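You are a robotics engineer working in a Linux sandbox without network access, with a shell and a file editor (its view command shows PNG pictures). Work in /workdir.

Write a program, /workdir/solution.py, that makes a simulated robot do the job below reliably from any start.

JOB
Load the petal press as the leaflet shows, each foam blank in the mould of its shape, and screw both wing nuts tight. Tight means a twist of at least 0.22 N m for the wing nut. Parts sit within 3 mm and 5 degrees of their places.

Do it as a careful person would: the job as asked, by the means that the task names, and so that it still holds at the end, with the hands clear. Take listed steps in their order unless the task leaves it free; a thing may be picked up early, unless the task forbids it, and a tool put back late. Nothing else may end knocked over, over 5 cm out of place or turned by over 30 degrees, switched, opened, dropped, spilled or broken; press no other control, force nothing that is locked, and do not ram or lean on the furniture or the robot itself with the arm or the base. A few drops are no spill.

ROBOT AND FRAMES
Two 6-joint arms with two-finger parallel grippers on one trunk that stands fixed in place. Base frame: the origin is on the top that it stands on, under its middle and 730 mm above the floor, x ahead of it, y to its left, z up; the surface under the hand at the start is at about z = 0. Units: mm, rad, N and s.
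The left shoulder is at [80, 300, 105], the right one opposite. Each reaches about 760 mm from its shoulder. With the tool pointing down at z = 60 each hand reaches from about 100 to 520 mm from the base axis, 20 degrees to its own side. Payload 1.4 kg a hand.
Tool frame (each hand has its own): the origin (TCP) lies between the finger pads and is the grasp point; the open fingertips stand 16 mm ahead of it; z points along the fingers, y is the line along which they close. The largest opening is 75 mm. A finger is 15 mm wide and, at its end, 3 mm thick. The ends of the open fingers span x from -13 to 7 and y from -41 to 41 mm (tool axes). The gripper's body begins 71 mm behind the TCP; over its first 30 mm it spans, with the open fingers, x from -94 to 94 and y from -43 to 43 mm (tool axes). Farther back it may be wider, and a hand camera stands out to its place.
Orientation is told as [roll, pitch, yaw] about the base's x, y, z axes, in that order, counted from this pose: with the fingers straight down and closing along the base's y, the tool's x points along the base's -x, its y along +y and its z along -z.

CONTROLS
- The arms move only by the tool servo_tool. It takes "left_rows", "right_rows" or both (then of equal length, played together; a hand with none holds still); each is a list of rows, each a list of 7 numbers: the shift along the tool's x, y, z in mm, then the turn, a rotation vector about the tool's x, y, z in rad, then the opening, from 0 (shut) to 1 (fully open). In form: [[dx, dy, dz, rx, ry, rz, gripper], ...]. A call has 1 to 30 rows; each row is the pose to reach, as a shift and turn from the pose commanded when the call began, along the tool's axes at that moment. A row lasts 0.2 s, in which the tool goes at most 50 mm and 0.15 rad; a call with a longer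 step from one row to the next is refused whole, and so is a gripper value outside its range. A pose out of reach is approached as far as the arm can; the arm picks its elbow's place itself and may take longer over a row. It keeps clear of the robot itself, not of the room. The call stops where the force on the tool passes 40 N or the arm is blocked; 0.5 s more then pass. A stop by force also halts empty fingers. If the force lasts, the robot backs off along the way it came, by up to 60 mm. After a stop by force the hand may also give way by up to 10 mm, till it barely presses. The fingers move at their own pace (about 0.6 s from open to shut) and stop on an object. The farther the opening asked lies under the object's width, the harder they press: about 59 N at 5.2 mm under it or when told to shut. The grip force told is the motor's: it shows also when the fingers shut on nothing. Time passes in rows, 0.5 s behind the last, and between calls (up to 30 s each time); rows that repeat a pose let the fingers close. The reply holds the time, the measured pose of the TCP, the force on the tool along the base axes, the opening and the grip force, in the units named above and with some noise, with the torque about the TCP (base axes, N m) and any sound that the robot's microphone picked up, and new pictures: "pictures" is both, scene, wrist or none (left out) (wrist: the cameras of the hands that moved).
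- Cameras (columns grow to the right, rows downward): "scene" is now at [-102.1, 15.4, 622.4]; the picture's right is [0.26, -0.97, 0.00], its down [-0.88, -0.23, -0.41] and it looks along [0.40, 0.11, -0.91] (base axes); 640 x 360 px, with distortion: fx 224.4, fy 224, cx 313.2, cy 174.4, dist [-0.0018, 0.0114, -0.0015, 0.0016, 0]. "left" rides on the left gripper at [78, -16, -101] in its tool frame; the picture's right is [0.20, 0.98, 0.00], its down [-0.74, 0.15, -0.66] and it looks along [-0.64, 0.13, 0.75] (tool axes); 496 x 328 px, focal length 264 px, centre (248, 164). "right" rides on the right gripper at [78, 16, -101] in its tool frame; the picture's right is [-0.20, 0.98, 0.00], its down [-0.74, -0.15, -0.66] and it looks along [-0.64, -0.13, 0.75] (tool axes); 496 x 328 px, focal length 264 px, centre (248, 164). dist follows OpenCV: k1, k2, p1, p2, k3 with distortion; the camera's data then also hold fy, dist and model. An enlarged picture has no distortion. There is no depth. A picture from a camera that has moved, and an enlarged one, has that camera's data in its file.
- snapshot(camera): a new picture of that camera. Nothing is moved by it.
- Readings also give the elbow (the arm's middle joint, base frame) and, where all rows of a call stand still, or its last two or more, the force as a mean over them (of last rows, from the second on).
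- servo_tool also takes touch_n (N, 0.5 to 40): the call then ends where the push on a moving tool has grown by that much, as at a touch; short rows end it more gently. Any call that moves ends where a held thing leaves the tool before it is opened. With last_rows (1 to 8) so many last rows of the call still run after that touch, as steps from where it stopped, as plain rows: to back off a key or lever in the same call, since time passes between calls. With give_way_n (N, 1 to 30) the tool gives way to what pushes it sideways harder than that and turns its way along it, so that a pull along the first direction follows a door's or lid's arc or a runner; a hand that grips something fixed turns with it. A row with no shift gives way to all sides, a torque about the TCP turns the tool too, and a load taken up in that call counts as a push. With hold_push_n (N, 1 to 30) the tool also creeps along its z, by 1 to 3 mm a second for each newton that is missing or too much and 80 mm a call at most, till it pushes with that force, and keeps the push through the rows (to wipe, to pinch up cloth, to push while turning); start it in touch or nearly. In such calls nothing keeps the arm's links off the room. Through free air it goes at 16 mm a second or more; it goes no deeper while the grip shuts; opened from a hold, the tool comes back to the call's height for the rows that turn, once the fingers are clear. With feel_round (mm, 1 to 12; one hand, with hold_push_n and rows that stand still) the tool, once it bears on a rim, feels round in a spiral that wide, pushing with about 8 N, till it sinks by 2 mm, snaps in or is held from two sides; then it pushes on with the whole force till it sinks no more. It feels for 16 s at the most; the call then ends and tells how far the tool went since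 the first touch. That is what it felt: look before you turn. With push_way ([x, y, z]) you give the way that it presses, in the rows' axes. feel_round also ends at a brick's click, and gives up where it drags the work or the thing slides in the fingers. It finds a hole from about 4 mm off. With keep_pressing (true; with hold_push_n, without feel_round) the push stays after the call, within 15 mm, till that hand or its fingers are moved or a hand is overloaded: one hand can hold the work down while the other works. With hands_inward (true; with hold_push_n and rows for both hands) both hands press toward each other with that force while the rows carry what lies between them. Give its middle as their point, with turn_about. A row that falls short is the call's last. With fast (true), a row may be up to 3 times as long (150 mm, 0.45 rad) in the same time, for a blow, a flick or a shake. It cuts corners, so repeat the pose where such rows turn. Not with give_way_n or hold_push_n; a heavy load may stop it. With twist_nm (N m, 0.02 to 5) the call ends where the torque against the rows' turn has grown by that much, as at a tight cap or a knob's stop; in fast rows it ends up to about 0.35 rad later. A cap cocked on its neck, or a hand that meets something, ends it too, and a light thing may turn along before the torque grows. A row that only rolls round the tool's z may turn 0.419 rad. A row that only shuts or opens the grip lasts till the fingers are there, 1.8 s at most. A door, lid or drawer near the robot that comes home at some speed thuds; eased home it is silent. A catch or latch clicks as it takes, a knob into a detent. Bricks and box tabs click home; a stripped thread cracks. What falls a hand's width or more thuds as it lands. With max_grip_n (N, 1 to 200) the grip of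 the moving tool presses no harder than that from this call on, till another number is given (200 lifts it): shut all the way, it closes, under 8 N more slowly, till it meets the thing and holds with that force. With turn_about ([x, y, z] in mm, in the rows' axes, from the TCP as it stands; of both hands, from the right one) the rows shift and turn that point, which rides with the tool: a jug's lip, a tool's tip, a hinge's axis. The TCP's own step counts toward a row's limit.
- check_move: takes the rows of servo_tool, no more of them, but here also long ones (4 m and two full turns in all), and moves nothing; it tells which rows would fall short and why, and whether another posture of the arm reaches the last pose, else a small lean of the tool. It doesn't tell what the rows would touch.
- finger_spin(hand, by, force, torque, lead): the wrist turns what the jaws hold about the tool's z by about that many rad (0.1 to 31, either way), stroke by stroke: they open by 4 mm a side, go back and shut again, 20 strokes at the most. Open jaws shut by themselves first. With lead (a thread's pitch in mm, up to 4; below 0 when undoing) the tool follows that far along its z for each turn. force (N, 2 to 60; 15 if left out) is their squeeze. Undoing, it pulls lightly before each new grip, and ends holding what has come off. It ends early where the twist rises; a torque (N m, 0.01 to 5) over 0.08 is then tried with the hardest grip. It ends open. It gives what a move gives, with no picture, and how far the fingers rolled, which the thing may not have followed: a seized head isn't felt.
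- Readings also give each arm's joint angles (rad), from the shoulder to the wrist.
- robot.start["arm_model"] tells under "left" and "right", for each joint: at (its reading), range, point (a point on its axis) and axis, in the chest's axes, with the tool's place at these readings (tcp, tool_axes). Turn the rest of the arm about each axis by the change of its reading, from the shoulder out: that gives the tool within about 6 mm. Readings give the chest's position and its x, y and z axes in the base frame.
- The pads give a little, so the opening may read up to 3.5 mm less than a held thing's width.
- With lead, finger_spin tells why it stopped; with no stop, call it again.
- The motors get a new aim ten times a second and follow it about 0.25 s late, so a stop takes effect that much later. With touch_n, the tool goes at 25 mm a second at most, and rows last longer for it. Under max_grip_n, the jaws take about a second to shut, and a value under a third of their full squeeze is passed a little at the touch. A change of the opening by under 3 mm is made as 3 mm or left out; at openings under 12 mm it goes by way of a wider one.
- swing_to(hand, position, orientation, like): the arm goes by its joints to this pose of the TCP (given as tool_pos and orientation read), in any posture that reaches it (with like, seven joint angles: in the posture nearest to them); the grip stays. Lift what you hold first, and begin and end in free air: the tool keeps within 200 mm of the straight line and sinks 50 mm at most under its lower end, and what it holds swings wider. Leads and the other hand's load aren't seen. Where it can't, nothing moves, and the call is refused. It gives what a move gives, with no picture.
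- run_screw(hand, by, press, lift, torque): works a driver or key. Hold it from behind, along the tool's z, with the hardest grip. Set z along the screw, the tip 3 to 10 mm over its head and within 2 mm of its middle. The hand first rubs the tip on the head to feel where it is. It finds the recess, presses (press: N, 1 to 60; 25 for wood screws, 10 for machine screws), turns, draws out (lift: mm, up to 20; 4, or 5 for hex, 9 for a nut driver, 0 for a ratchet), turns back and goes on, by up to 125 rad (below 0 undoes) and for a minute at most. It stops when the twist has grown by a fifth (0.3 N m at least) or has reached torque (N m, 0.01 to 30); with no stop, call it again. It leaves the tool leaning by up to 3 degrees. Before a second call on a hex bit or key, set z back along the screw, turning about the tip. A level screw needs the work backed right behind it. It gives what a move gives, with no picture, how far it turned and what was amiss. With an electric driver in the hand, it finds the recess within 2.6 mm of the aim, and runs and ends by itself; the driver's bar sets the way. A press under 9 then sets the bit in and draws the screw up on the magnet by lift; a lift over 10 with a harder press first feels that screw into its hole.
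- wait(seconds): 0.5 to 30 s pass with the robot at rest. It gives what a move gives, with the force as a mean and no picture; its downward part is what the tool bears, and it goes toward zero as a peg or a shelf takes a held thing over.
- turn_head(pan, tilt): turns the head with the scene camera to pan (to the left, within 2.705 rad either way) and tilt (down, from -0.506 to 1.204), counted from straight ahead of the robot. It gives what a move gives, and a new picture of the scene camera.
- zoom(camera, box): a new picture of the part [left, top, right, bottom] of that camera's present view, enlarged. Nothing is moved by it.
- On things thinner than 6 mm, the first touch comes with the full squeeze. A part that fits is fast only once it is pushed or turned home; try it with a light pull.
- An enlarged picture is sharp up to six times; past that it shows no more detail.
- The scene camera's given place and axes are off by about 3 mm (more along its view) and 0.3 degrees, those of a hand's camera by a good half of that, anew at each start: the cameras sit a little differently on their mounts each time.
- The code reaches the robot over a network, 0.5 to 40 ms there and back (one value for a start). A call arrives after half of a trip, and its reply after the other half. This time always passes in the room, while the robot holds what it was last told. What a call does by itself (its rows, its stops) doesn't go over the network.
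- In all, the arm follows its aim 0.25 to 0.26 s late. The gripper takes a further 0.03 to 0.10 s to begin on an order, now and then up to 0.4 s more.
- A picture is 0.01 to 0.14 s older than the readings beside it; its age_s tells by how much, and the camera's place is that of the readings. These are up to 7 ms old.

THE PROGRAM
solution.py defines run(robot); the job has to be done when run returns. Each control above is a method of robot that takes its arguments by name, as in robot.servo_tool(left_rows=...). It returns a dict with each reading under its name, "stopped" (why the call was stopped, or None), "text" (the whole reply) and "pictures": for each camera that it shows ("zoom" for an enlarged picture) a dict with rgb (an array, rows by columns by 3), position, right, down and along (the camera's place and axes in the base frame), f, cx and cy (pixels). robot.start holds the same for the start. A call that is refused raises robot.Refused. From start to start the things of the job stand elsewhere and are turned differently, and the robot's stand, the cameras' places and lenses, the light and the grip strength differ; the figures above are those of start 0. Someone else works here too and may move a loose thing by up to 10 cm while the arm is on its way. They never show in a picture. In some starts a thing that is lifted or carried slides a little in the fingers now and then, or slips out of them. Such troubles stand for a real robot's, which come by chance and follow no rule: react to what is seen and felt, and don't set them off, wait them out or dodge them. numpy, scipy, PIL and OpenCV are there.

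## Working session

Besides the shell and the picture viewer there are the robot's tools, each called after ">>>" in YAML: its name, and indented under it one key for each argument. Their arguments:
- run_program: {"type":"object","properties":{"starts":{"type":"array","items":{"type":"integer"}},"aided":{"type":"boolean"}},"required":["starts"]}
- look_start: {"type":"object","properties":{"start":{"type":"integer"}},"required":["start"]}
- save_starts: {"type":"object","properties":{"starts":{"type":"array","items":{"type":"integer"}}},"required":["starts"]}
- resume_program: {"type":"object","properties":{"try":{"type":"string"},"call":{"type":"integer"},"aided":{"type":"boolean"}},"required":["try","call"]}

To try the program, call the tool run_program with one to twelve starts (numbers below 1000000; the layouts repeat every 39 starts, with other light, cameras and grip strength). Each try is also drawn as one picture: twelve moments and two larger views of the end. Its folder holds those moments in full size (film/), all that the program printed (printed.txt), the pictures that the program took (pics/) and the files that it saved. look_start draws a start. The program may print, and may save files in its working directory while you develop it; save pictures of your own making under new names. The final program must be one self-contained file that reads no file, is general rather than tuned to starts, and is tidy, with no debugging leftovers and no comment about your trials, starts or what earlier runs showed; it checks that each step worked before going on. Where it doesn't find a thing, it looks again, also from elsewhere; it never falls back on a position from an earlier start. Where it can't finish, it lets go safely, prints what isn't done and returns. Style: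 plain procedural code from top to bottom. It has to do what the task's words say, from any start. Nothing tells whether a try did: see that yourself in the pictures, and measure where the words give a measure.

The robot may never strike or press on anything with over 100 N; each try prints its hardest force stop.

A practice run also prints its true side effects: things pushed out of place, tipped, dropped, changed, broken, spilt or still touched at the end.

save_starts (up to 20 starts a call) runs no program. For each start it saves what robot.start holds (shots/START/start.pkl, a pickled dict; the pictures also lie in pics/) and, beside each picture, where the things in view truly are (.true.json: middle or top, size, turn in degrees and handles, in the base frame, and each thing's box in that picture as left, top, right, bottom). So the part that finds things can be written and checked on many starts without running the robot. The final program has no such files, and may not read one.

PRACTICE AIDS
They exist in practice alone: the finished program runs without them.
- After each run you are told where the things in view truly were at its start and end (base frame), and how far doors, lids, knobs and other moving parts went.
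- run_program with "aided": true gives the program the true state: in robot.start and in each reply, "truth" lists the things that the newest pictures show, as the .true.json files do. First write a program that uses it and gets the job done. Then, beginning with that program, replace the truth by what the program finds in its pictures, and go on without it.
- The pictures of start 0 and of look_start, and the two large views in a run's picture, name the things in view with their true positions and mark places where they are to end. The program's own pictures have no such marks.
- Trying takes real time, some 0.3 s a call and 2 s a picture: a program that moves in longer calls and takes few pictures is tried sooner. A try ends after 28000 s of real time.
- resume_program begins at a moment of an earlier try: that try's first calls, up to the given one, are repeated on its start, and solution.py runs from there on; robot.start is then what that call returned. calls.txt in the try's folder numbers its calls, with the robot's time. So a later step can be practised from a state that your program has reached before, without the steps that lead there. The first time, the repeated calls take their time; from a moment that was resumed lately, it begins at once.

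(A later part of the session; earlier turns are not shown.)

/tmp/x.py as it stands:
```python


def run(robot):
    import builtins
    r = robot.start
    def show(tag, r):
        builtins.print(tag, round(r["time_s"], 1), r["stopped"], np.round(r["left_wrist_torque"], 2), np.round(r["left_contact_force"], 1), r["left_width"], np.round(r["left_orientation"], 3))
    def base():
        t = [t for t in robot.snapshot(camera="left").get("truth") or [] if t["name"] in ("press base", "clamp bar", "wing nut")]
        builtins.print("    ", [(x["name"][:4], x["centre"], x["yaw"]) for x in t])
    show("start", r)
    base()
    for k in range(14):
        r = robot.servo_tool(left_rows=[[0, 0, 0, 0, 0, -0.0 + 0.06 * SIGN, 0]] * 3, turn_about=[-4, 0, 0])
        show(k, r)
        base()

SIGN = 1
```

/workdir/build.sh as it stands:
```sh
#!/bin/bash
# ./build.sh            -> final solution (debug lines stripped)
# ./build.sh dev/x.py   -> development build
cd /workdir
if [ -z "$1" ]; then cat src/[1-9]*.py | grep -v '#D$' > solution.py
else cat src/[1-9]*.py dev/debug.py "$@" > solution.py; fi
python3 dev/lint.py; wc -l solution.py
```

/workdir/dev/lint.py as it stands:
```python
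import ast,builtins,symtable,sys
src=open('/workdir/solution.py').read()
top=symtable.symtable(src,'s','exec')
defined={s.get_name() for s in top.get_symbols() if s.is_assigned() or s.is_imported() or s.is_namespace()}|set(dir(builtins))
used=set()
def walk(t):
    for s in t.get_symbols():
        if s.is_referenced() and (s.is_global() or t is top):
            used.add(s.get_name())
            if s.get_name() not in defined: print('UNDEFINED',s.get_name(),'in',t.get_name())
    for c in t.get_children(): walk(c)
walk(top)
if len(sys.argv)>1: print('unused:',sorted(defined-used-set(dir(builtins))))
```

>>> run_program:
  starts: [303,342,419,410,411,412,413,414,415,416,417,423]
  aided: true

```text
start 303: the program ran to its end; ended at 2003 s after 1265 calls; force stops 0; side effects: none; picture: runs/076_start303/film.png
truly, at the start (base frame, mm): press base middle [399.0, 120.0, 59.0], turned 150.0 degrees; petal mould middle [363.0, 475.0, 12.0], turned -95.0 degrees; leaf blank middle [348.0, 314.0, 16.0], turned -95.0 degrees; mould cover middle [478.0, -300.0, 12.0], turned 93.0 degrees; petal mould middle [492.0, 475.0, 12.0], turned -127.0 degrees; lily blank middle [452.0, 304.0, 16.0], turned -95.0 degrees; mould cover middle [366.0, -237.0, 12.0], turned -92.0 degrees; petal mould middle [212.0, 518.0, 12.0], turned 105.0 degrees; tulip blank middle [243.0, 324.0, 16.0], turned -95.0 degrees; mould cover middle [235.0, -236.0, 12.0], turned 167.0 degrees; clamp bar middle [437.0, -77.0, 13.0], turned -2.0 degrees; washer middle [313.0, -42.0, 15.0], turned 88.0 degrees; washer middle [311.0, -104.0, 15.0], turned 88.0 degrees; wing nut middle [261.0, -32.0, 15.0], turned 97.0 degrees; wing nut middle [44.0, -82.0, 9.0], turned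 155.0 degrees; parts board middle [357.0, 413.0, 7.0], turned -95.0 degrees
truly, at the end (base frame, mm): press base middle [399.0, 120.0, 59.0], turned 149.0 degrees; petal mould middle [397.0, 120.0, 20.0], turned 149.0 degrees; mould cover middle [398.0, 121.0, 32.0], turned 149.0 degrees; petal mould middle [398.0, 120.0, 44.0], turned 149.0 degrees; mould cover middle [399.0, 120.0, 56.0], turned -31.0 degrees; petal mould middle [398.0, 120.0, 68.0], turned -31.0 degrees; mould cover middle [399.0, 121.0, 80.0], turned -31.0 degrees; clamp bar middle [398.0, 121.0, 93.0], turned -31.0 degrees; washer middle [458.0, 85.0, 100.0], turned -94.0 degrees; washer middle [339.0, 156.0, 101.0], turned 116.0 degrees; wing nut middle [459.0, 84.0, 112.0], turned 163.0 degrees; wing nut middle [338.0, 156.0, 112.0], turned -146.0 degrees
! slip blue cover [203.3  177.23 158.74]
! setback: the blue cover isn't in its place
! setback: the teal cover isn't where it was
The press is loaded and both wing nuts are tight.

start 342: the program ran to its end; ended at 2200 s after 1404 calls; force stops 0; side effects: none; picture: runs/076_start342/film.png
truly, at the start (base frame, mm): press base middle [399.0, 120.0, 59.0], turned 150.0 degrees; petal mould middle [363.0, 475.0, 12.0], turned -95.0 degrees; leaf blank middle [348.0, 314.0, 16.0], turned -95.0 degrees; mould cover middle [478.0, -300.0, 12.0], turned 93.0 degrees; petal mould middle [492.0, 475.0, 12.0], turned -127.0 degrees; lily blank middle [452.0, 304.0, 16.0], turned -95.0 degrees; mould cover middle [366.0, -237.0, 12.0], turned -92.0 degrees; petal mould middle [212.0, 518.0, 12.0], turned 105.0 degrees; tulip blank middle [243.0, 324.0, 16.0], turned -95.0 degrees; mould cover middle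 [235.0, -236.0, 12.0], turned 167.0 degrees; clamp bar middle [437.0, -77.0, 13.0], turned -2.0 degrees; washer middle [313.0, -42.0, 15.0], turned 88.0 degrees; washer middle [311.0, -104.0, 15.0], turned 88.0 degrees; wing nut middle [261.0, -32.0, 15.0], turned 97.0 degrees; wing nut middle [44.0, -82.0, 9.0], turned 155.0 degrees; parts board middle [357.0, 413.0, 7.0], turned -95.0 degrees
truly, at the end (base frame, mm): press base middle [399.0, 120.0, 59.0], turned 149.0 degrees; petal mould middle [398.0, 120.0, 20.0], turned 149.0 degrees; mould cover middle [399.0, 120.0, 32.0], turned 149.0 degrees; petal mould middle [399.0, 120.0, 44.0], turned 149.0 degrees; mould cover middle [399.0, 120.0, 56.0], turned -31.0 degrees; petal mould middle [399.0, 121.0, 68.0], turned -31.0 degrees; mould cover middle [398.0, 121.0, 80.0], turned -30.0 degrees; clamp bar middle [399.0, 121.0, 92.0], turned -30.0 degrees; washer middle [459.0, 85.0, 100.0], turned -97.0 degrees; washer middle [339.0, 156.0, 100.0], turned -63.0 degrees; wing nut middle [459.0, 85.0, 112.0], turned 161.0 degrees; wing nut middle [339.0, 156.0, 112.0], turned -168.0 degrees
! slip leaf [349.27 311.33  51.79]
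! setback: the leaf has slipped out of the fingers
! setback: the orange mould isn't where it was
The press is loaded and both wing nuts are tight.

start 419: the program ran to its end; ended at 1884 s after 1166 calls; force stops 0; side effects: none; picture: runs/076_start419/film.png
truly, at the start (base frame, mm): press base middle [283.0, 53.0, 59.0], turned -1.0 degrees; petal mould middle [356.0, 539.0, 12.0], turned -97.0 degrees; leaf blank middle [356.0, 308.0, 16.0], turned -87.0 degrees; mould cover middle [509.0, -337.0, 12.0], turned 146.0 degrees; petal mould middle [510.0, 468.0, 12.0], turned 0.0 degrees; lily blank middle [461.0, 312.0, 16.0], turned -87.0 degrees; mould cover middle [375.0, -257.0, 12.0], turned -90.0 degrees; petal mould middle [208.0, 459.0, 12.0], turned 55.0 degrees; tulip blank middle [251.0, 303.0, 16.0], turned -87.0 degrees; mould cover middle [270.0, -257.0, 12.0], turned -90.0 degrees; clamp bar middle [458.0, -39.0, 13.0], turned -73.0 degrees; washer middle [315.0, -65.0, 15.0], turned 90.0 degrees; washer middle [315.0, -127.0, 15.0], turned 90.0 degrees; wing nut middle [161.0, -296.0, 9.0], turned 59.0 degrees; wing nut middle [68.0, -101.0, 9.0], turned -154.0 degrees; parts board middle [375.0, -195.0, 7.0], turned -90.0 degrees
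truly, at the end (base frame, mm): press base middle [283.0, 53.0, 59.0], turned -1.0 degrees; petal mould middle [283.0, 53.0, 20.0], turned 179.0 degrees; mould cover middle [282.0, 53.0, 32.0], turned 180.0 degrees; petal mould middle [282.0, 52.0, 44.0], turned 0.0 degrees; mould cover middle [282.0, 53.0, 56.0], turned 180.0 degrees; petal mould middle [282.0, 54.0, 68.0], turned -1.0 degrees; mould cover middle [282.0, 54.0, 80.0], turned 179.0 degrees; clamp bar middle [282.0, 53.0, 92.0], turned -1.0 degrees; washer middle [352.0, 53.0, 100.0], turned 78.0 degrees; washer middle [213.0, 53.0, 100.0], turned -23.0 degrees; wing nut middle [353.0, 52.0, 112.0], turned 59.0 degrees; wing nut middle [213.0, 54.0, 112.0], turned 57.0 degrees
The press is loaded and both wing nuts are tight.

start 410: the program ran to its end; ended at 1653 s after 1004 calls; force stops 0; side effects: none; picture: runs/076_start410/film.png
truly, at the start (base frame, mm): press base middle [365.0, 214.0, 59.0], turned -16.0 degrees; petal mould middle [298.0, 636.0, 12.0], turned 106.0 degrees; leaf blank middle [325.0, 385.0, 16.0], turned -90.0 degrees; mould cover middle [500.0, -114.0, 11.0], turned -40.0 degrees; petal mould middle [476.0, 535.0, 12.0], turned -35.0 degrees; lily blank middle [430.0, 385.0, 16.0], turned -90.0 degrees; mould cover middle [325.0, -157.0, 12.0], turned -90.0 degrees; petal mould middle [160.0, 613.0, 12.0], turned 70.0 degrees; tulip blank middle [220.0, 385.0, 16.0], turned -90.0 degrees; mould cover middle [202.0, -215.0, 12.0], turned -59.0 degrees; clamp bar middle [395.0, 18.0, 13.0], turned -6.0 degrees; washer middle [265.0, 35.0, 15.0], turned 90.0 degrees; washer middle [265.0, -27.0, 15.0], turned 90.0 degrees; wing nut middle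 [151.0, -37.0, 9.0], turned -108.0 degrees; wing nut middle [155.0, -93.0, 9.0], turned -3.0 degrees; leaflet middle [593.0, 195.0, 133.0], turned -90.0 degrees
truly, at the end (base frame, mm): press base middle [365.0, 213.0, 59.0], turned -18.0 degrees; petal mould middle [366.0, 213.0, 20.0], turned -17.0 degrees; mould cover middle [365.0, 213.0, 32.0], turned 163.0 degrees; petal mould middle [364.0, 212.0, 44.0], turned -18.0 degrees; mould cover middle [365.0, 213.0, 56.0], turned -18.0 degrees; petal mould middle [365.0, 213.0, 68.0], turned -18.0 degrees; mould cover middle [366.0, 213.0, 80.0], turned -18.0 degrees; clamp bar middle [365.0, 214.0, 93.0], turned -18.0 degrees; washer middle [299.0, 235.0, 100.0], turned 161.0 degrees; wing nut middle [432.0, 192.0, 112.0], turned 121.0 degrees; wing nut middle [299.0, 234.0, 112.0], turned 102.0 degrees
The press is loaded and both wing nuts are tight.

start 411: the program ran to its end; ended at 1771 s after 1074 calls; force stops 0; side effects: none; picture: runs/076_start411/film.png
truly, at the start (base frame, mm): press base middle [417.0, 199.0, 59.0], turned -158.0 degrees; petal mould middle [359.0, 605.0, 12.0], turned 93.0 degrees; leaf blank middle [358.0, 406.0, 16.0], turned -93.0 degrees; mould cover middle [530.0, -116.0, 12.0], turned -128.0 degrees; petal mould middle [518.0, 609.0, 12.0], turned -137.0 degrees; lily blank middle [463.0, 400.0, 16.0], turned -93.0 degrees; mould cover middle [383.0, -150.0, 12.0], turned -81.0 degrees; petal mould middle [208.0, 574.0, 12.0], turned 33.0 degrees; mould cover middle [278.0, -193.0, 12.0], turned 96.0 degrees; clamp bar middle [440.0, 5.0, 13.0], turned 0.0 degrees; washer middle [315.0, 35.0, 15.0], turned 90.0 degrees; washer middle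 [315.0, -27.0, 15.0], turned 90.0 degrees; wing nut middle [110.0, 19.0, 9.0], turned 49.0 degrees; wing nut middle [264.0, -16.0, 15.0], turned -6.0 degrees; parts board middle [375.0, -95.0, 7.0], turned -90.0 degrees; parts board middle [364.0, 506.0, 7.0], turned -93.0 degrees
truly, at the end (base frame, mm): press base middle [417.0, 199.0, 59.0], turned -158.0 degrees; petal mould middle [418.0, 199.0, 20.0], turned 22.0 degrees; mould cover middle [417.0, 199.0, 32.0], turned 22.0 degrees; petal mould middle [417.0, 198.0, 44.0], turned -159.0 degrees; mould cover middle [416.0, 199.0, 56.0], turned 22.0 degrees; petal mould middle [417.0, 199.0, 68.0], turned 22.0 degrees; mould cover middle [418.0, 199.0, 80.0], turned -158.0 degrees; clamp bar middle [416.0, 199.0, 93.0], turned 22.0 degrees; washer middle [352.0, 174.0, 100.0], turned 170.0 degrees; washer middle [481.0, 225.0, 100.0], turned -68.0 degrees; wing nut middle [352.0, 173.0, 112.0], turned 44.0 degrees; wing nut middle [482.0, 225.0, 112.0], turned 120.0 degrees
The press is loaded and both wing nuts are tight.

start 412: the program ran to its end; ended at 1972 s after 1222 calls; force stops 1, the hardest at 40 N; side effects: none; picture: runs/076_start412/film.png
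truly, at the start (base frame, mm): press base middle [251.0, 220.0, 59.0], turned -163.0 degrees; petal mould middle [298.0, 662.0, 12.0], turned 90.0 degrees; leaf blank middle [291.0, 406.0, 16.0], turned -93.0 degrees; mould cover middle [463.0, -37.0, 12.0], turned -164.0 degrees; petal mould middle [433.0, 580.0, 12.0], turned -98.0 degrees; lily blank middle [396.0, 401.0, 16.0], turned -93.0 degrees; mould cover middle [416.0, -183.0, 12.0], turned -136.0 degrees; petal mould middle [162.0, 602.0, 12.0], turned 132.0 degrees; mould cover middle [231.0, -146.0, 12.0], turned -176.0 degrees; clamp bar middle [390.0, 55.0, 13.0], turned 0.0 degrees; washer middle [265.0, 85.0, 15.0], turned 90.0 degrees; washer middle [265.0, 23.0, 15.0], turned 90.0 degrees; wing nut middle [153.0, 103.0, 9.0], turned 91.0 degrees; wing nut middle [92.0, 45.0, 9.0], turned -145.0 degrees; leaflet middle [593.0, 245.0, 133.0], turned -90.0 degrees; parts board middle [296.0, 506.0, 7.0], turned -93.0 degrees
truly, at the end (base frame, mm): press base middle [252.0, 228.0, 59.0], turned -171.0 degrees; petal mould middle [252.0, 227.0, 20.0], turned 9.0 degrees; mould cover middle [251.0, 228.0, 32.0], turned -171.0 degrees; petal mould middle [251.0, 228.0, 44.0], turned -171.0 degrees; mould cover middle [251.0, 228.0, 56.0], turned -171.0 degrees; petal mould middle [252.0, 228.0, 68.0], turned 9.0 degrees; mould cover middle [252.0, 228.0, 80.0], turned -171.0 degrees; clamp bar middle [252.0, 228.0, 92.0], turned 9.0 degrees; washer middle [183.0, 217.0, 100.0], turned -135.0 degrees; washer middle [321.0, 239.0, 100.0], turned -62.0 degrees; wing nut middle [321.0, 239.0, 112.0], turned 78.0 degrees; wing nut middle [183.0, 217.0, 112.0], turned 55.0 degrees
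! setback: the leaf isn't in its place
! setback: the fingers have missed the leaf
The press is loaded and both wing nuts are tight.

start 413: the program ran to its end; ended at 1790 s after 1084 calls; force stops 0; side effects: none; picture: runs/076_start413/film.png
truly, at the start (base frame, mm): press base middle [354.0, 108.0, 59.0], turned -156.0 degrees; petal mould middle [369.0, 460.0, 12.0], turned -92.0 degrees; leaf blank middle [363.0, 298.0, 16.0], turned -92.0 degrees; mould cover middle [536.0, -259.0, 12.0], turned 145.0 degrees; petal mould middle [460.0, 441.0, 12.0], turned 104.0 degrees; lily blank middle [468.0, 295.0, 16.0], turned -92.0 degrees; mould cover middle [380.0, -290.0, 12.0], turned 72.0 degrees; petal mould middle [185.0, 451.0, 11.0], turned -173.0 degrees; tulip blank middle [258.0, 302.0, 16.0], turned -92.0 degrees; mould cover middle [267.0, -297.0, 12.0], turned 79.0 degrees; clamp bar middle [440.0, -95.0, 13.0], turned 0.0 degrees; washer middle [315.0, -65.0, 15.0], turned 90.0 degrees; washer middle [315.0, -127.0, 15.0], turned 90.0 degrees; wing nut middle [275.0, -121.0, 15.0], turned -96.0 degrees; wing nut middle [77.0, -97.0, 9.0], turned 28.0 degrees; parts board middle [367.0, 398.0, 7.0], turned -92.0 degrees
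truly, at the end (base frame, mm): press base middle [353.0, 108.0, 59.0], turned -157.0 degrees; petal mould middle [353.0, 108.0, 20.0], turned -156.0 degrees; mould cover middle [354.0, 107.0, 32.0], turned -157.0 degrees; petal mould middle [353.0, 108.0, 44.0], turned -157.0 degrees; mould cover middle [354.0, 107.0, 56.0], turned 23.0 degrees; petal mould middle [353.0, 108.0, 68.0], turned -157.0 degrees; mould cover middle [354.0, 107.0, 80.0], turned 23.0 degrees; clamp bar middle [353.0, 108.0, 93.0], turned 24.0 degrees; washer middle [289.0, 81.0, 100.0], turned 74.0 degrees; wing nut middle [418.0, 135.0, 112.0], turned 178.0 degrees; wing nut middle [289.0, 80.0, 112.0], turned 176.0 degrees
! setback: the blue mould isn't where it was
! setback: the nut 1 isn't where it was
The press is loaded and both wing nuts are tight.

start 414: the program ran to its end; ended at 1688 s after 1019 calls; force stops 0; side effects: none; picture: runs/076_start414/film.png
truly, at the start (base frame, mm): press base middle [396.0, 200.0, 59.0], turned -141.0 degrees; petal mould middle [364.0, 550.0, 12.0], turned -93.0 degrees; leaf blank middle [355.0, 389.0, 16.0], turned -93.0 degrees; mould cover middle [503.0, -182.0, 12.0], turned 101.0 degrees; petal mould middle [505.0, 575.0, 12.0], turned 59.0 degrees; lily blank middle [460.0, 383.0, 16.0], turned -93.0 degrees; mould cover middle [341.0, -245.0, 12.0], turned 1.0 degrees; petal mould middle [180.0, 509.0, 11.0], turned -26.0 degrees; tulip blank middle [250.0, 395.0, 16.0], turned -93.0 degrees; mould cover middle [155.0, -164.0, 10.0], turned -45.0 degrees; clamp bar middle [424.0, -24.0, 13.0], turned 1.0 degrees; washer middle [299.0, 4.0, 15.0], turned 91.0 degrees; washer middle [299.0, -58.0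, 15.0], turned 91.0 degrees; wing nut middle [160.0, 58.0, 9.0], turned 107.0 degrees; wing nut middle [229.0, -25.0, 15.0], turned 157.0 degrees; parts board middle [360.0, -125.0, 7.0], turned -89.0 degrees
truly, at the end (base frame, mm): press base middle [396.0, 200.0, 59.0], turned -141.0 degrees; petal mould middle [397.0, 199.0, 20.0], turned -141.0 degrees; mould cover middle [396.0, 199.0, 32.0], turned -141.0 degrees; petal mould middle [395.0, 199.0, 44.0], turned 38.0 degrees; mould cover middle [396.0, 200.0, 56.0], turned 39.0 degrees; petal mould middle [396.0, 200.0, 68.0], turned 39.0 degrees; mould cover middle [395.0, 200.0, 80.0], turned 39.0 degrees; clamp bar middle [395.0, 200.0, 93.0], turned 39.0 degrees; washer middle [342.0, 156.0, 100.0], turned 105.0 degrees; washer middle [451.0, 244.0, 100.0], turned -15.0 degrees; wing nut middle [341.0, 156.0, 112.0], turned 51.0 degrees; wing nut middle [451.0, 244.0, 112.0], turned 107.0 degrees
! setback: the orange cover isn't where it was
! setback: the nut 2 needs another grasp
The press is loaded and both wing nuts are tight.

start 415: the program ran to its end; ended at 1562 s after 922 calls; force stops 0; side effects: none; picture: runs/076_start415/film.png
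truly, at the start (base frame, mm): press base middle [284.0, 230.0, 59.0], turned 10.0 degrees; petal mould middle [354.0, 580.0, 12.0], turned -87.0 degrees; leaf blank middle [364.0, 418.0, 16.0], turned -87.0 degrees; mould cover middle [526.0, -183.0, 12.0], turned -16.0 degrees; petal mould middle [482.0, 614.0, 12.0], turned -63.0 degrees; lily blank middle [468.0, 424.0, 16.0], turned -87.0 degrees; mould cover middle [429.0, -37.0, 12.0], turned -176.0 degrees; petal mould middle [88.0, 509.0, 6.0], turned -50.0 degrees; mould cover middle [179.0, -136.0, 10.0], turned -58.0 degrees; clamp bar middle [440.0, 55.0, 13.0], turned 0.0 degrees; washer middle [315.0, 85.0, 15.0], turned 90.0 degrees; washer middle [315.0, 23.0, 15.0], turned 90.0 degrees; wing nut middle [204.0, -8.0, 9.0], turned -7.0 degrees; wing nut middle [145.0, 73.0, 9.0], turned -9.0 degrees; leaflet middle [643.0, 245.0, 133.0], turned -90.0 degrees; parts board middle [358.0, 518.0, 7.0], turned -87.0 degrees
truly, at the end (base frame, mm): press base middle [284.0, 229.0, 59.0], turned 10.0 degrees; petal mould middle [283.0, 229.0, 20.0], turned -170.0 degrees; mould cover middle [283.0, 230.0, 32.0], turned 10.0 degrees; petal mould middle [283.0, 230.0, 44.0], turned 10.0 degrees; mould cover middle [283.0, 230.0, 56.0], turned -171.0 degrees; petal mould middle [283.0, 230.0, 68.0], turned -171.0 degrees; mould cover middle [283.0, 230.0, 80.0], turned 9.0 degrees; clamp bar middle [283.0, 229.0, 92.0], turned 9.0 degrees; washer middle [215.0, 218.0, 100.0], turned 70.0 degrees; washer middle [352.0, 241.0, 100.0], turned -52.0 degrees; wing nut middle [353.0, 241.0, 112.0], turned 45.0 degrees; wing nut middle [215.0, 218.0, 112.0], turned 166.0 degrees
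The press is loaded and both wing nuts are tight.

start 416: the program ran to its end; ended at 1962 s after 1198 calls; force stops 0; side effects: none; picture: runs/076_start416/film.png
truly, at the start (base frame, mm): press base middle [335.0, 206.0, 59.0], turned -165.0 degrees; petal mould middle [301.0, 538.0, 12.0], turned 88.0 degrees; leaf blank middle [305.0, 390.0, 16.0], turned -91.0 degrees; mould cover middle [434.0, -209.0, 12.0], turned -118.0 degrees; petal mould middle [442.0, 541.0, 12.0], turned -87.0 degrees; lily blank middle [410.0, 387.0, 16.0], turned -91.0 degrees; mould cover middle [325.0, -157.0, 12.0], turned -90.0 degrees; petal mould middle [154.0, 577.0, 12.0], turned 140.0 degrees; mould cover middle [220.0, -157.0, 12.0], turned -90.0 degrees; clamp bar middle [390.0, 5.0, 13.0], turned 0.0 degrees; washer middle [265.0, 35.0, 15.0], turned 90.0 degrees; washer middle [265.0, -27.0, 15.0], turned 90.0 degrees; wing nut middle [55.0, -78.0, 9.0], turned -74.0 degrees; wing nut middle [190.0, 22.0, 15.0], turned 130.0 degrees; leaflet middle [593.0, 195.0, 133.0], turned -90.0 degrees; parts board middle [325.0, -95.0, 7.0], turned -90.0 degrees
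truly, at the end (base frame, mm): press base middle [335.0, 205.0, 59.0], turned -165.0 degrees; petal mould middle [335.0, 205.0, 20.0], turned 15.0 degrees; mould cover middle [335.0, 206.0, 32.0], turned -165.0 degrees; petal mould middle [335.0, 206.0, 44.0], turned -165.0 degrees; mould cover middle [336.0, 205.0, 56.0], turned 15.0 degrees; petal mould middle [335.0, 206.0, 68.0], turned 15.0 degrees; mould cover middle [335.0, 205.0, 80.0], turned 15.0 degrees; clamp bar middle [335.0, 205.0, 92.0], turned 15.0 degrees; washer middle [403.0, 224.0, 100.0], turned 164.0 degrees; washer middle [268.0, 187.0, 100.0], turned -67.0 degrees; wing nut middle [403.0, 224.0, 112.0], turned 57.0 degrees; wing nut middle [268.0, 187.0, 112.0], turned -21.0 degrees
! setback: the orange cover isn't where it was
! setback: the fingers have missed the nut 2
! setback: the fingers have missed the nut 2
! setback: the nut 2 isn't where it was
! setback: the nut 2 won't go on the studs
The press is loaded and both wing nuts are tight.

start 417: the program ran to its end; ended at 1783 s after 1060 calls; force stops 1, the hardest at 40 N; side effects: none; picture: runs/076_start417/film.png
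truly, at the start (base frame, mm): press base middle [373.0, 201.0, 59.0], turned 165.0 degrees; petal mould middle [362.0, 528.0, 12.0], turned -93.0 degrees; leaf blank middle [353.0, 366.0, 16.0], turned -93.0 degrees; mould cover middle [483.0, -235.0, 12.0], turned -72.0 degrees; petal mould middle [512.0, 600.0, 12.0], turned 68.0 degrees; lily blank middle [457.0, 360.0, 16.0], turned -93.0 degrees; mould cover middle [351.0, -163.0, 12.0], turned 95.0 degrees; petal mould middle [225.0, 550.0, 12.0], turned 53.0 degrees; tulip blank middle [248.0, 372.0, 16.0], turned -93.0 degrees; mould cover middle [270.0, -157.0, 12.0], turned -90.0 degrees; clamp bar middle [440.0, 5.0, 13.0], turned 0.0 degrees; washer middle [315.0, 35.0, 15.0], turned 90.0 degrees; washer middle [315.0, -27.0, 15.0], turned 90.0 degrees; wing nut middle [211.0, 73.0, 7.0], turned 176.0 degrees; wing nut middle [119.0, -106.0, 9.0], turned -88.0 degrees; parts board middle [358.0, 466.0, 7.0], turned -93.0 degrees
truly, at the end (base frame, mm): press base middle [373.0, 201.0, 59.0], turned 164.0 degrees; petal mould middle [374.0, 201.0, 20.0], turned 165.0 degrees; mould cover middle [373.0, 201.0, 32.0], turned -15.0 degrees; petal mould middle [373.0, 201.0, 44.0], turned -16.0 degrees; mould cover middle [373.0, 201.0, 56.0], turned 164.0 degrees; petal mould middle [374.0, 201.0, 68.0], turned -16.0 degrees; mould cover middle [374.0, 201.0, 80.0], turned -16.0 degrees; clamp bar middle [374.0, 201.0, 93.0], turned -16.0 degrees; washer middle [306.0, 220.0, 100.0], turned 104.0 degrees; wing nut middle [306.0, 220.0, 112.0], turned 66.0 degrees; wing nut middle [440.0, 182.0, 112.0], turned 158.0 degrees
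! setback: the nut 1 isn't where it was
! setback: the fingers have missed the nut 2
! setback: the nut 2 can't be handed over
! setback: the nut 2 isn't where it was
The press is loaded and both wing nuts are tight.

start 423: the program ran to its end; ended at 1695 s after 988 calls; force stops 0; side effects: none; picture: runs/076_start423/film.png
truly, at the start (base frame, mm): press base middle [331.0, 131.0, 59.0], turned -95.0 degrees; petal mould middle [355.0, 488.0, 12.0], turned -92.0 degrees; leaf blank middle [348.0, 326.0, 16.0], turned -92.0 degrees; mould cover middle [550.0, -199.0, 11.0], turned 60.0 degrees; petal mould middle [489.0, 568.0, 12.0], turned -132.0 degrees; lily blank middle [453.0, 322.0, 16.0], turned -92.0 degrees; mould cover middle [384.0, -225.0, 12.0], turned 104.0 degrees; petal mould middle [162.0, 480.0, 10.0], turned -177.0 degrees; tulip blank middle [243.0, 330.0, 16.0], turned -92.0 degrees; mould cover middle [270.0, -207.0, 12.0], turned -90.0 degrees; clamp bar middle [466.0, 69.0, 11.0], turned 69.0 degrees; washer middle [315.0, -15.0, 15.0], turned 90.0 degrees; washer middle [315.0, -77.0, 15.0], turned 90.0 degrees; wing nut middle [228.0, -35.0, 15.0], turned 146.0 degrees; wing nut middle [163.0, -90.0, 9.0], turned 140.0 degrees; parts board middle [352.0, 426.0, 7.0], turned -92.0 degrees
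truly, at the end (base frame, mm): press base middle [331.0, 131.0, 59.0], turned -95.0 degrees; petal mould middle [330.0, 132.0, 20.0], turned 85.0 degrees; mould cover middle [330.0, 132.0, 32.0], turned 85.0 degrees; petal mould middle [331.0, 131.0, 44.0], turned 85.0 degrees; mould cover middle [331.0, 132.0, 56.0], turned 85.0 degrees; petal mould middle [331.0, 132.0, 68.0], turned 85.0 degrees; mould cover middle [331.0, 132.0, 80.0], turned -95.0 degrees; clamp bar middle [330.0, 132.0, 92.0], turned -95.0 degrees; washer middle [324.0, 61.0, 100.0], turned 2.0 degrees; washer middle [337.0, 201.0, 100.0], turned 122.0 degrees; wing nut middle [325.0, 62.0, 112.0], turned 79.0 degrees; wing nut middle [336.0, 201.0, 112.0], turned -173.0 degrees
! setback: the nut 1 isn't where it was
The press is loaded and both wing nuts are tight.
```

```bash
cd /workdir && python3 dev/sum.py 076 | grep -v "^  begin" | cut -c1-260
```

```text
== 076_start303
  leaf         takes 1 align 6
  blue cover   takes 3 ['! slip blue cover [203.3  177.23 158.74]', "! setback: the blue cover isn't in its place"]
  orange cover takes 1 align 13
  tulip        takes 1 align 13
  teal cover   takes 2 low ['221'] align 5 ["! setback: the teal cover isn't where it was"]
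  bar          takes 1 align 7
  nut 1        takes 2 align 8 strokes 14 tw [0.39, 0.47, 0.4, 0.62, 0.72] n=64
  nut 2        takes 2 low ['343'] align 11 strokes 14 tw [0.36, 0.39, 0.4, 0.68, 0.85] n=48
== 076_start342
  leaf         takes 2 align 7 ['! slip leaf [349.27 311.33  51.79]', '! setback: the leaf has slipped out of the fingers']
  orange mould takes 1 low ['100'] ["! setback: the orange mould isn't where it was"]
  orange cover takes 1 align 13
  teal mould   takes 1 align 7
  tulip        takes 1 align 7
  nut 1        takes 2 align 7 strokes 14 tw [0.48, 0.48, 0.57, 0.63, 0.74] n=71
  nut 2        takes 2 low ['345'] align 13 strokes 14 tw [0.46, 0.46, 0.45, 0.69, 0.89] n=179
== 076_start410
  leaf         takes 1 align 6
  blue cover   takes 2 align 5
  lily         takes 1 align 6
  teal mould   takes 1 align 5
  teal cover   takes 1 align 13
  bar          takes 1 align 5
  nut 1        takes 2 strokes 13 tw [0.56, 0.6, 0.52, 0.57, 0.56] n=10
  nut 2        takes 2 strokes 13 tw [0.47, 0.53, 0.51, 0.7, 0.96] n=84
== 076_start411
  blue mould   takes 1 align 6
  orange cover takes 1 align 6
  tulip        takes 1 align 7
  teal cover   takes 1 align 5
  bar          takes 1 align 13
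  nut 1        takes 2 align 7 strokes 13 tw [0.52, 0.56, 0.59, 0.59, 0.65] n=70
  nut 2        takes 2 strokes 14 tw [0.56, 0.5, 0.57, 0.54, 0.54] n=88
== 076_start412
  leaf         takes 2 ["! setback: the leaf isn't in its place", '! setback: the fingers have missed the leaf']
  orange cover takes 2 align 5
  washer 1     takes 1 low ['246']
  nut 1        takes 2 strokes 14 tw [0.13, 0.1, 0.11, 0.67, 0.9] n=135
  nut 2        takes 3 strokes 14 tw [0.51, 0.54, 0.56, 0.56, 0.57] n=149 ['STOPPED stopped in row 4 (left hand): the force on the tool ']
== 076_start413
  blue mould   takes 1 low ['29'] ["! setback: the blue mould isn't where it was"]
  leaf         takes 1 align 5
  blue cover   takes 1 align 9
  orange cover takes 1 align 6
  teal cover   takes 1 align 13
  bar          takes 1 align 5
  nut 1        takes 2 low ['263'] align 6 strokes 14 tw [0.49, 0.58, 0.55, 0.58, 0.57] n=37 ["! setback: the nut 1 isn't where it was"]
  nut 2        takes 2 strokes 14 tw [0.56, 0.52, 0.53, 0.65, 0.8] n=66
== 076_start414
  blue mould   takes 1 align 5
  leaf         takes 1 align 7
  orange mould takes 1 align 5
  lily         takes 1 align 12
  orange cover takes 1 low ['132'] align 13 ["! setback: the orange cover isn't where it was"]
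  nut 1        takes 2 strokes 13 tw [0.55, 0.53, 0.53, 0.57, 0.59] n=43
  nut 2        takes 2 strokes 14 tw [0.02, 0.35, 0.5, 0.7, 0.86] n=5 ['! setback: the nut 2 needs another grasp']
== 076_start415
  blue cover   takes 2 ['STOPPED stopped in row 20 (right hand): the arm was blocked;']
  washer 1     takes 1 low ['231']
  nut 1        takes 2 strokes 14 tw [0.24, 0.43, 0.56, 0.59, 0.67] n=6 ['STOPPED stopped in row 19 (right hand): the arm was blocked;']
  nut 2        takes 2 strokes 13 tw [0.16, 0.36, 0.44, 0.63, 0.78] n=5 ['STOPPED stopped in row 20 (right hand): the arm was blocked;']
== 076_start416
  blue cover   takes 2 align 5
  orange cover takes 1 low ['129'] align 6 ["! setback: the orange cover isn't where it was"]
  bar          takes 1 align 5
  washer 1     takes 1 align 7
  nut 1        takes 2 strokes 14 tw [0.55, 0.48, 0.58, 0.61, 0.7] n=13
  nut 2        takes 6 low ['320', '321', '322', '323', '324', '325', '326', '327', '328', '329', '330', '331', '332', '333', '334', '335', '336', '337', '350', '353', '356', '359', '365', '374', '383', '386'] align 10 strokes 13 tw [0.03, 0.36, 0.48, 0.75, 0.
== 076_start417
  orange cover takes 1 align 12
  tulip        takes 1 align 5
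  teal cover   takes 1 align 13
  bar          takes 1 align 13
  nut 1        takes 2 low ['258', '271', '274'] strokes 13 tw [0.5, 0.55, 0.56, 0.52, 0.58] n=34 ["! setback: the nut 1 isn't where it was"]
  nut 2        takes 4 low ['304', '306'] strokes 14 tw [0.56, 0.55, 0.56, 0.53, 0.63] n=35 ['STOPPED stopped in row 1 (left hand): the force on the tool ', '! setback: the fingers have missed the nut 2', "! setback: the nut 2 can't be handed over", "! setback
== 076_start419
  blue mould   takes 1 low ['34']
  blue cover   takes 1 align 6
  orange mould takes 1 align 6
  lily         takes 1 align 7
  teal cover   takes 1 align 7
  nut 1        takes 2 strokes 14 tw [0.51, 0.61, 0.58, 0.61, 0.64] n=232
  nut 2        takes 2 strokes 13 tw [0.02, 0.38, 0.5, 0.69, 0.82] n=5
== 076_start423
  lily         takes 1 align 7
  teal mould   takes 1 align 5
  teal cover   takes 1 align 7
  nut 1        takes 2 low ['243'] strokes 13 tw [0.49, 0.5, 0.5, 0.55, 0.81] n=32 ["! setback: the nut 1 isn't where it was"]
  nut 2        takes 2 strokes 14 tw [0.47, 0.46, 0.48, 0.62, 0.76] n=67
```

```bash
cd /workdir && for s in 412 417; do echo == $s; grep -n "STOPPED.*force\|STOPPED.*40" runs/076_start$s/log.txt | cut -c1-330; n=$(grep -n "STOPPED" runs/076_start$s/log.txt | grep -v "left the\|torque grew" | head -1 | cut -d: -f1); sed -n "$((n-14)),$((n+10))p" runs/076_start$s/log.txt | cut -c1-170; done; grep -n "TRUTH press" runs/076_start412/log.txt
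```

```text
== 412
1131:   STOPPED stopped in row 7 (left hand): the torque grew by the amount asked; the commanded pose is now the measured one left t=1672 F=[1.7 0.1 0.6] M=[ 0.13  0.08 -0.06] w=16.8 g=59.8 [-15.61 -40.95 132.35  74.28  -4.23 -65.65] [-14.37 -43.52 132.72  74.23  -4.7  -78.33] [-25.71 -34.78 127.54  69.94  -1.1  -24.15]
1258:   STOPPED stopped in row 4 (left hand): the force on the tool passed its limit at 40 N (the readings are from after the stop); the commanded pose is now the measured one left t=1843 F=[0.4 0.5 2.8] M=[0.06 0.15 0.01] w=11.5 g=60.3 [-58.48 -42.12 132.3   75.24   6.45  80.54] [-58.92 -41.83 134.04  73.45   7.23  82.14] [-58.
   twist 78 t=1824 F=[0.8 0.  4.7] M=[-0.13  0.45  0.09] w=15.4 g=60.1
   twist 80 t=1826 F=[-1.7  0.1  7.9] M=[-0.33  0.35  0.07] w=15.4 g=60.2
   twist 81 t=1827 F=[0.3 0.1 5.7] M=[-0.24  0.28  0.07] w=15.4 g=60.4
   twist 83 t=1828 F=[0.5 2.8 7.2] M=[-0.42  0.43  0.06] w=15.4 g=60.1
   twist 84 t=1830 F=[0.5 1.7 5.7] M=[-0.31  0.31  0.08] w=15.4 g=59.3
   twist 86 t=1831 F=[0.3 1.7 7.3] M=[-0.4   0.35  0.1 ] w=15.4 g=59.8
   twist 87 t=1832 F=[1.6 2.2 5.8] M=[-0.34  0.42  0.06] w=15.4 g=59.9
   twist 89 t=1834 F=[0.6 1.6 8.3] M=[-0.43  0.39  0.09] w=15.1 g=60.0
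   twist 90 t=1835 F=[1.3 1.2 6.3] M=[-0.38  0.42  0.06] w=15.1 g=60.1
   twist 92 t=1836 F=[-0.6  1.5  7.9] M=[-0.34  0.35  0.04] w=15.1 g=60.1
   twist 93 t=1838 F=[0.9 1.1 6.4] M=[-0.2   0.43  0.06] w=15.1 g=60.1
   twist 95 t=1839 F=[0.8 2.  6.9] M=[-0.4   0.43  0.08] w=15.1 g=59.9
   twist 96 t=1840 F=[0.8 1.4 7. ] M=[-0.22  0.31  0.08] w=14.9 g=59.7
   twist 98 t=1842 F=[-3.2  0.9  8.2] M=[-0.29  0.29  0.09] w=14.9 g=59.7
   STOPPED stopped in row 4 (left hand): the force on the tool passed its limit at 40 N (the readings are from after the stop); the commanded pose is now the measured one
   stroke end 98 free False tight False
   fit#345 left base: q=0.80 n=28 chi=0.0 d=[ 0.17  0.07 -0.04  0.01  0.03 -0.21]
   fit#346 left nut 2: q=0.85 n=116 chi=0.4 d=[ 0.13 -0.25  0.03  0.34 -0.16 -4.53]
   REL nut 2 on base [-70.01   0.14 104.68  -0.28   0.24 -31.4 ]
   stroke start -101 z 104.7
   stroke end 103 free True tight False
   fit#347 left base: q=0.80 n=27 chi=0.3 d=[-0.59  0.49 -0.14  0.01  0.1   0.51]
   fit#348 left nut 2: q=0.79 n=111 chi=2.0 d=[ -0.16   0.19  -0.07   0.2    0.04 -13.82]
   REL nut 2 on base [-69.92   0.12 104.     0.2   -0.07 -75.09]
   stroke start -59 z 104.0
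== 417
938:   STOPPED stopped in row 1 (left hand): the force on the tool passed its limit at 40 N (the readings are from after the stop); the commanded pose is now the measured one left t=1210 F=[-0.3  0.3  1.1] M=[ 0.08  0.05 -0.04] w=39.2 g=0.0 [-36.69  -6.61 139.92  27.17 -21.94 -38.05] [-37.12  -4.5  139.97  24.25 -20.56 -38.03] [
   fit#298 left nut 2: q=0.63 n=135 chi=1.8 d=[ 0.48  0.93 -0.27 -0.13  0.06 -0.05]
   fit#299 left nut 2: q=0.64 n=135 chi=1.8 d=[ 0.4   0.59 -0.06 -0.03 -0.    0.02]
     try [-2.75  2.21  4.91  0.44  0.75 -0.03] [-0.    1.55 -0.   -1.54 -0.    0.17] [ 0.2   0.59 -0.28  0.14 -0.89  0.08]
     try [-3.63  1.06  4.88  0.07  1.53 -0.24] [-0.    1.32  0.   -1.43  0.39  0.56] [ 0.18  0.52 -0.46  0.47 -0.27  0.22]
     try [-3.16  1.    4.85  0.17  1.94 -0.35] [-0.    1.29 -0.   -1.35  0.3   0.69] [ 0.08  0.49 -0.34  0.33 -0.15  0.15]
     try [-3.11  1.02  4.29  0.36  2.33 -0.46] [-0.    1.13 -0.   -1.3   0.28  0.74] [ 0.05  0.45 -0.43  0.45 -0.22  0.43]
     try [-3.18  0.92  4.23  0.49  2.59 -0.86] [-0.    1.08  0.   -1.25  0.37  0.55] [ 0.15  0.54 -0.46  0.46 -0.42  0.54]
   align 4 [-3.28  0.82  4.16  0.53  2.97 -1.32]
     try [-3.28  0.82  1.66  0.53  2.97 -1.32] [-0.65  0.    0.   -0.84  1.61 -0.33] [-0.19 -0.1  -0.1   0.15  0.43 -0.53]
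     try [-2.58  0.97  2.05  0.7   3.03 -0.82] [-0.88 -0.   -0.   -0.82  1.73 -0.  ] [-0.91 -0.51  0.    0.12  1.33 -0.1 ]
     try [-2.71  1.15  1.89  1.5   2.06 -1.  ] [-0.    0.53  0.   -0.93  0.27 -0.  ] [-0.01  0.32 -0.29  0.33  0.1   0.14]
     try [-2.46  1.32  1.68  1.76  2.19 -1.07] [-0.    0.51 -0.   -0.92  0.17 -0.  ] [-0.04  0.14 -0.14  0.14  0.04 -0.03]
     try [-2.47  1.24  1.56  1.87  2.29 -1.07] [-0.    0.46  0.   -0.89  0.2  -0.  ] [-0.    0.14 -0.16  0.18  0.03  0.  ]
   align 4 [-2.38  1.26  1.53  1.99  2.4  -1.06]
   STOPPED stopped in row 1 (left hand): the force on the tool passed its limit at 40 N (the readings are from after the stop); the commanded pose is now the measured one
   gripped nut 2: 42.2 of 39.2, 0.1 N
! setback: the fingers have missed the nut 2
Trying again: the fingers have missed the nut 2
   plan nut 2: 7 ways from 0.7, direct inf, relay inf
   way left [ 14.57   5.3   -6.5  -58.63 -83.74  83.74]
   travel left legs=1 checks=1 margin=-0 least 30 ends 29 30
   fit#300 left nut 2: q=0.70 n=136 chi=0.1 d=[ 0.52  1.21 -0.53  0.05 -0.27 -0.41]
   fit#301 left nut 2: q=0.65 n=132 chi=0.1 d=[ 0.15  0.06 -0.22  0.04  0.14  0.15]
   fit#302 left nut 2: q=0.64 n=133 chi=0.3 d=[-0.07 -0.44 -0.01  0.03  0.02  0.12]
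     try [-2.28  0.05  5.6   0.19  1.8  -0.27] [-0.    1.61  0.   -1.15  0.39  0.86] [ 0.    0.58 -0.4   0.35 -0.22  1.17]
1038:   TRUTH press base (252.0, 228.0, 59.0) -171.0 0
```

```bash
cd /workdir && cp -r src bak/src_1850 && ./build.sh && wc -l solution.py && awk 'length>120' solution.py | wc -l && grep -n "truth\|open(" solution.py | head; cp solution.py bak/solution_1850.py
```

```text
2117 solution.py
2117 solution.py
0
```

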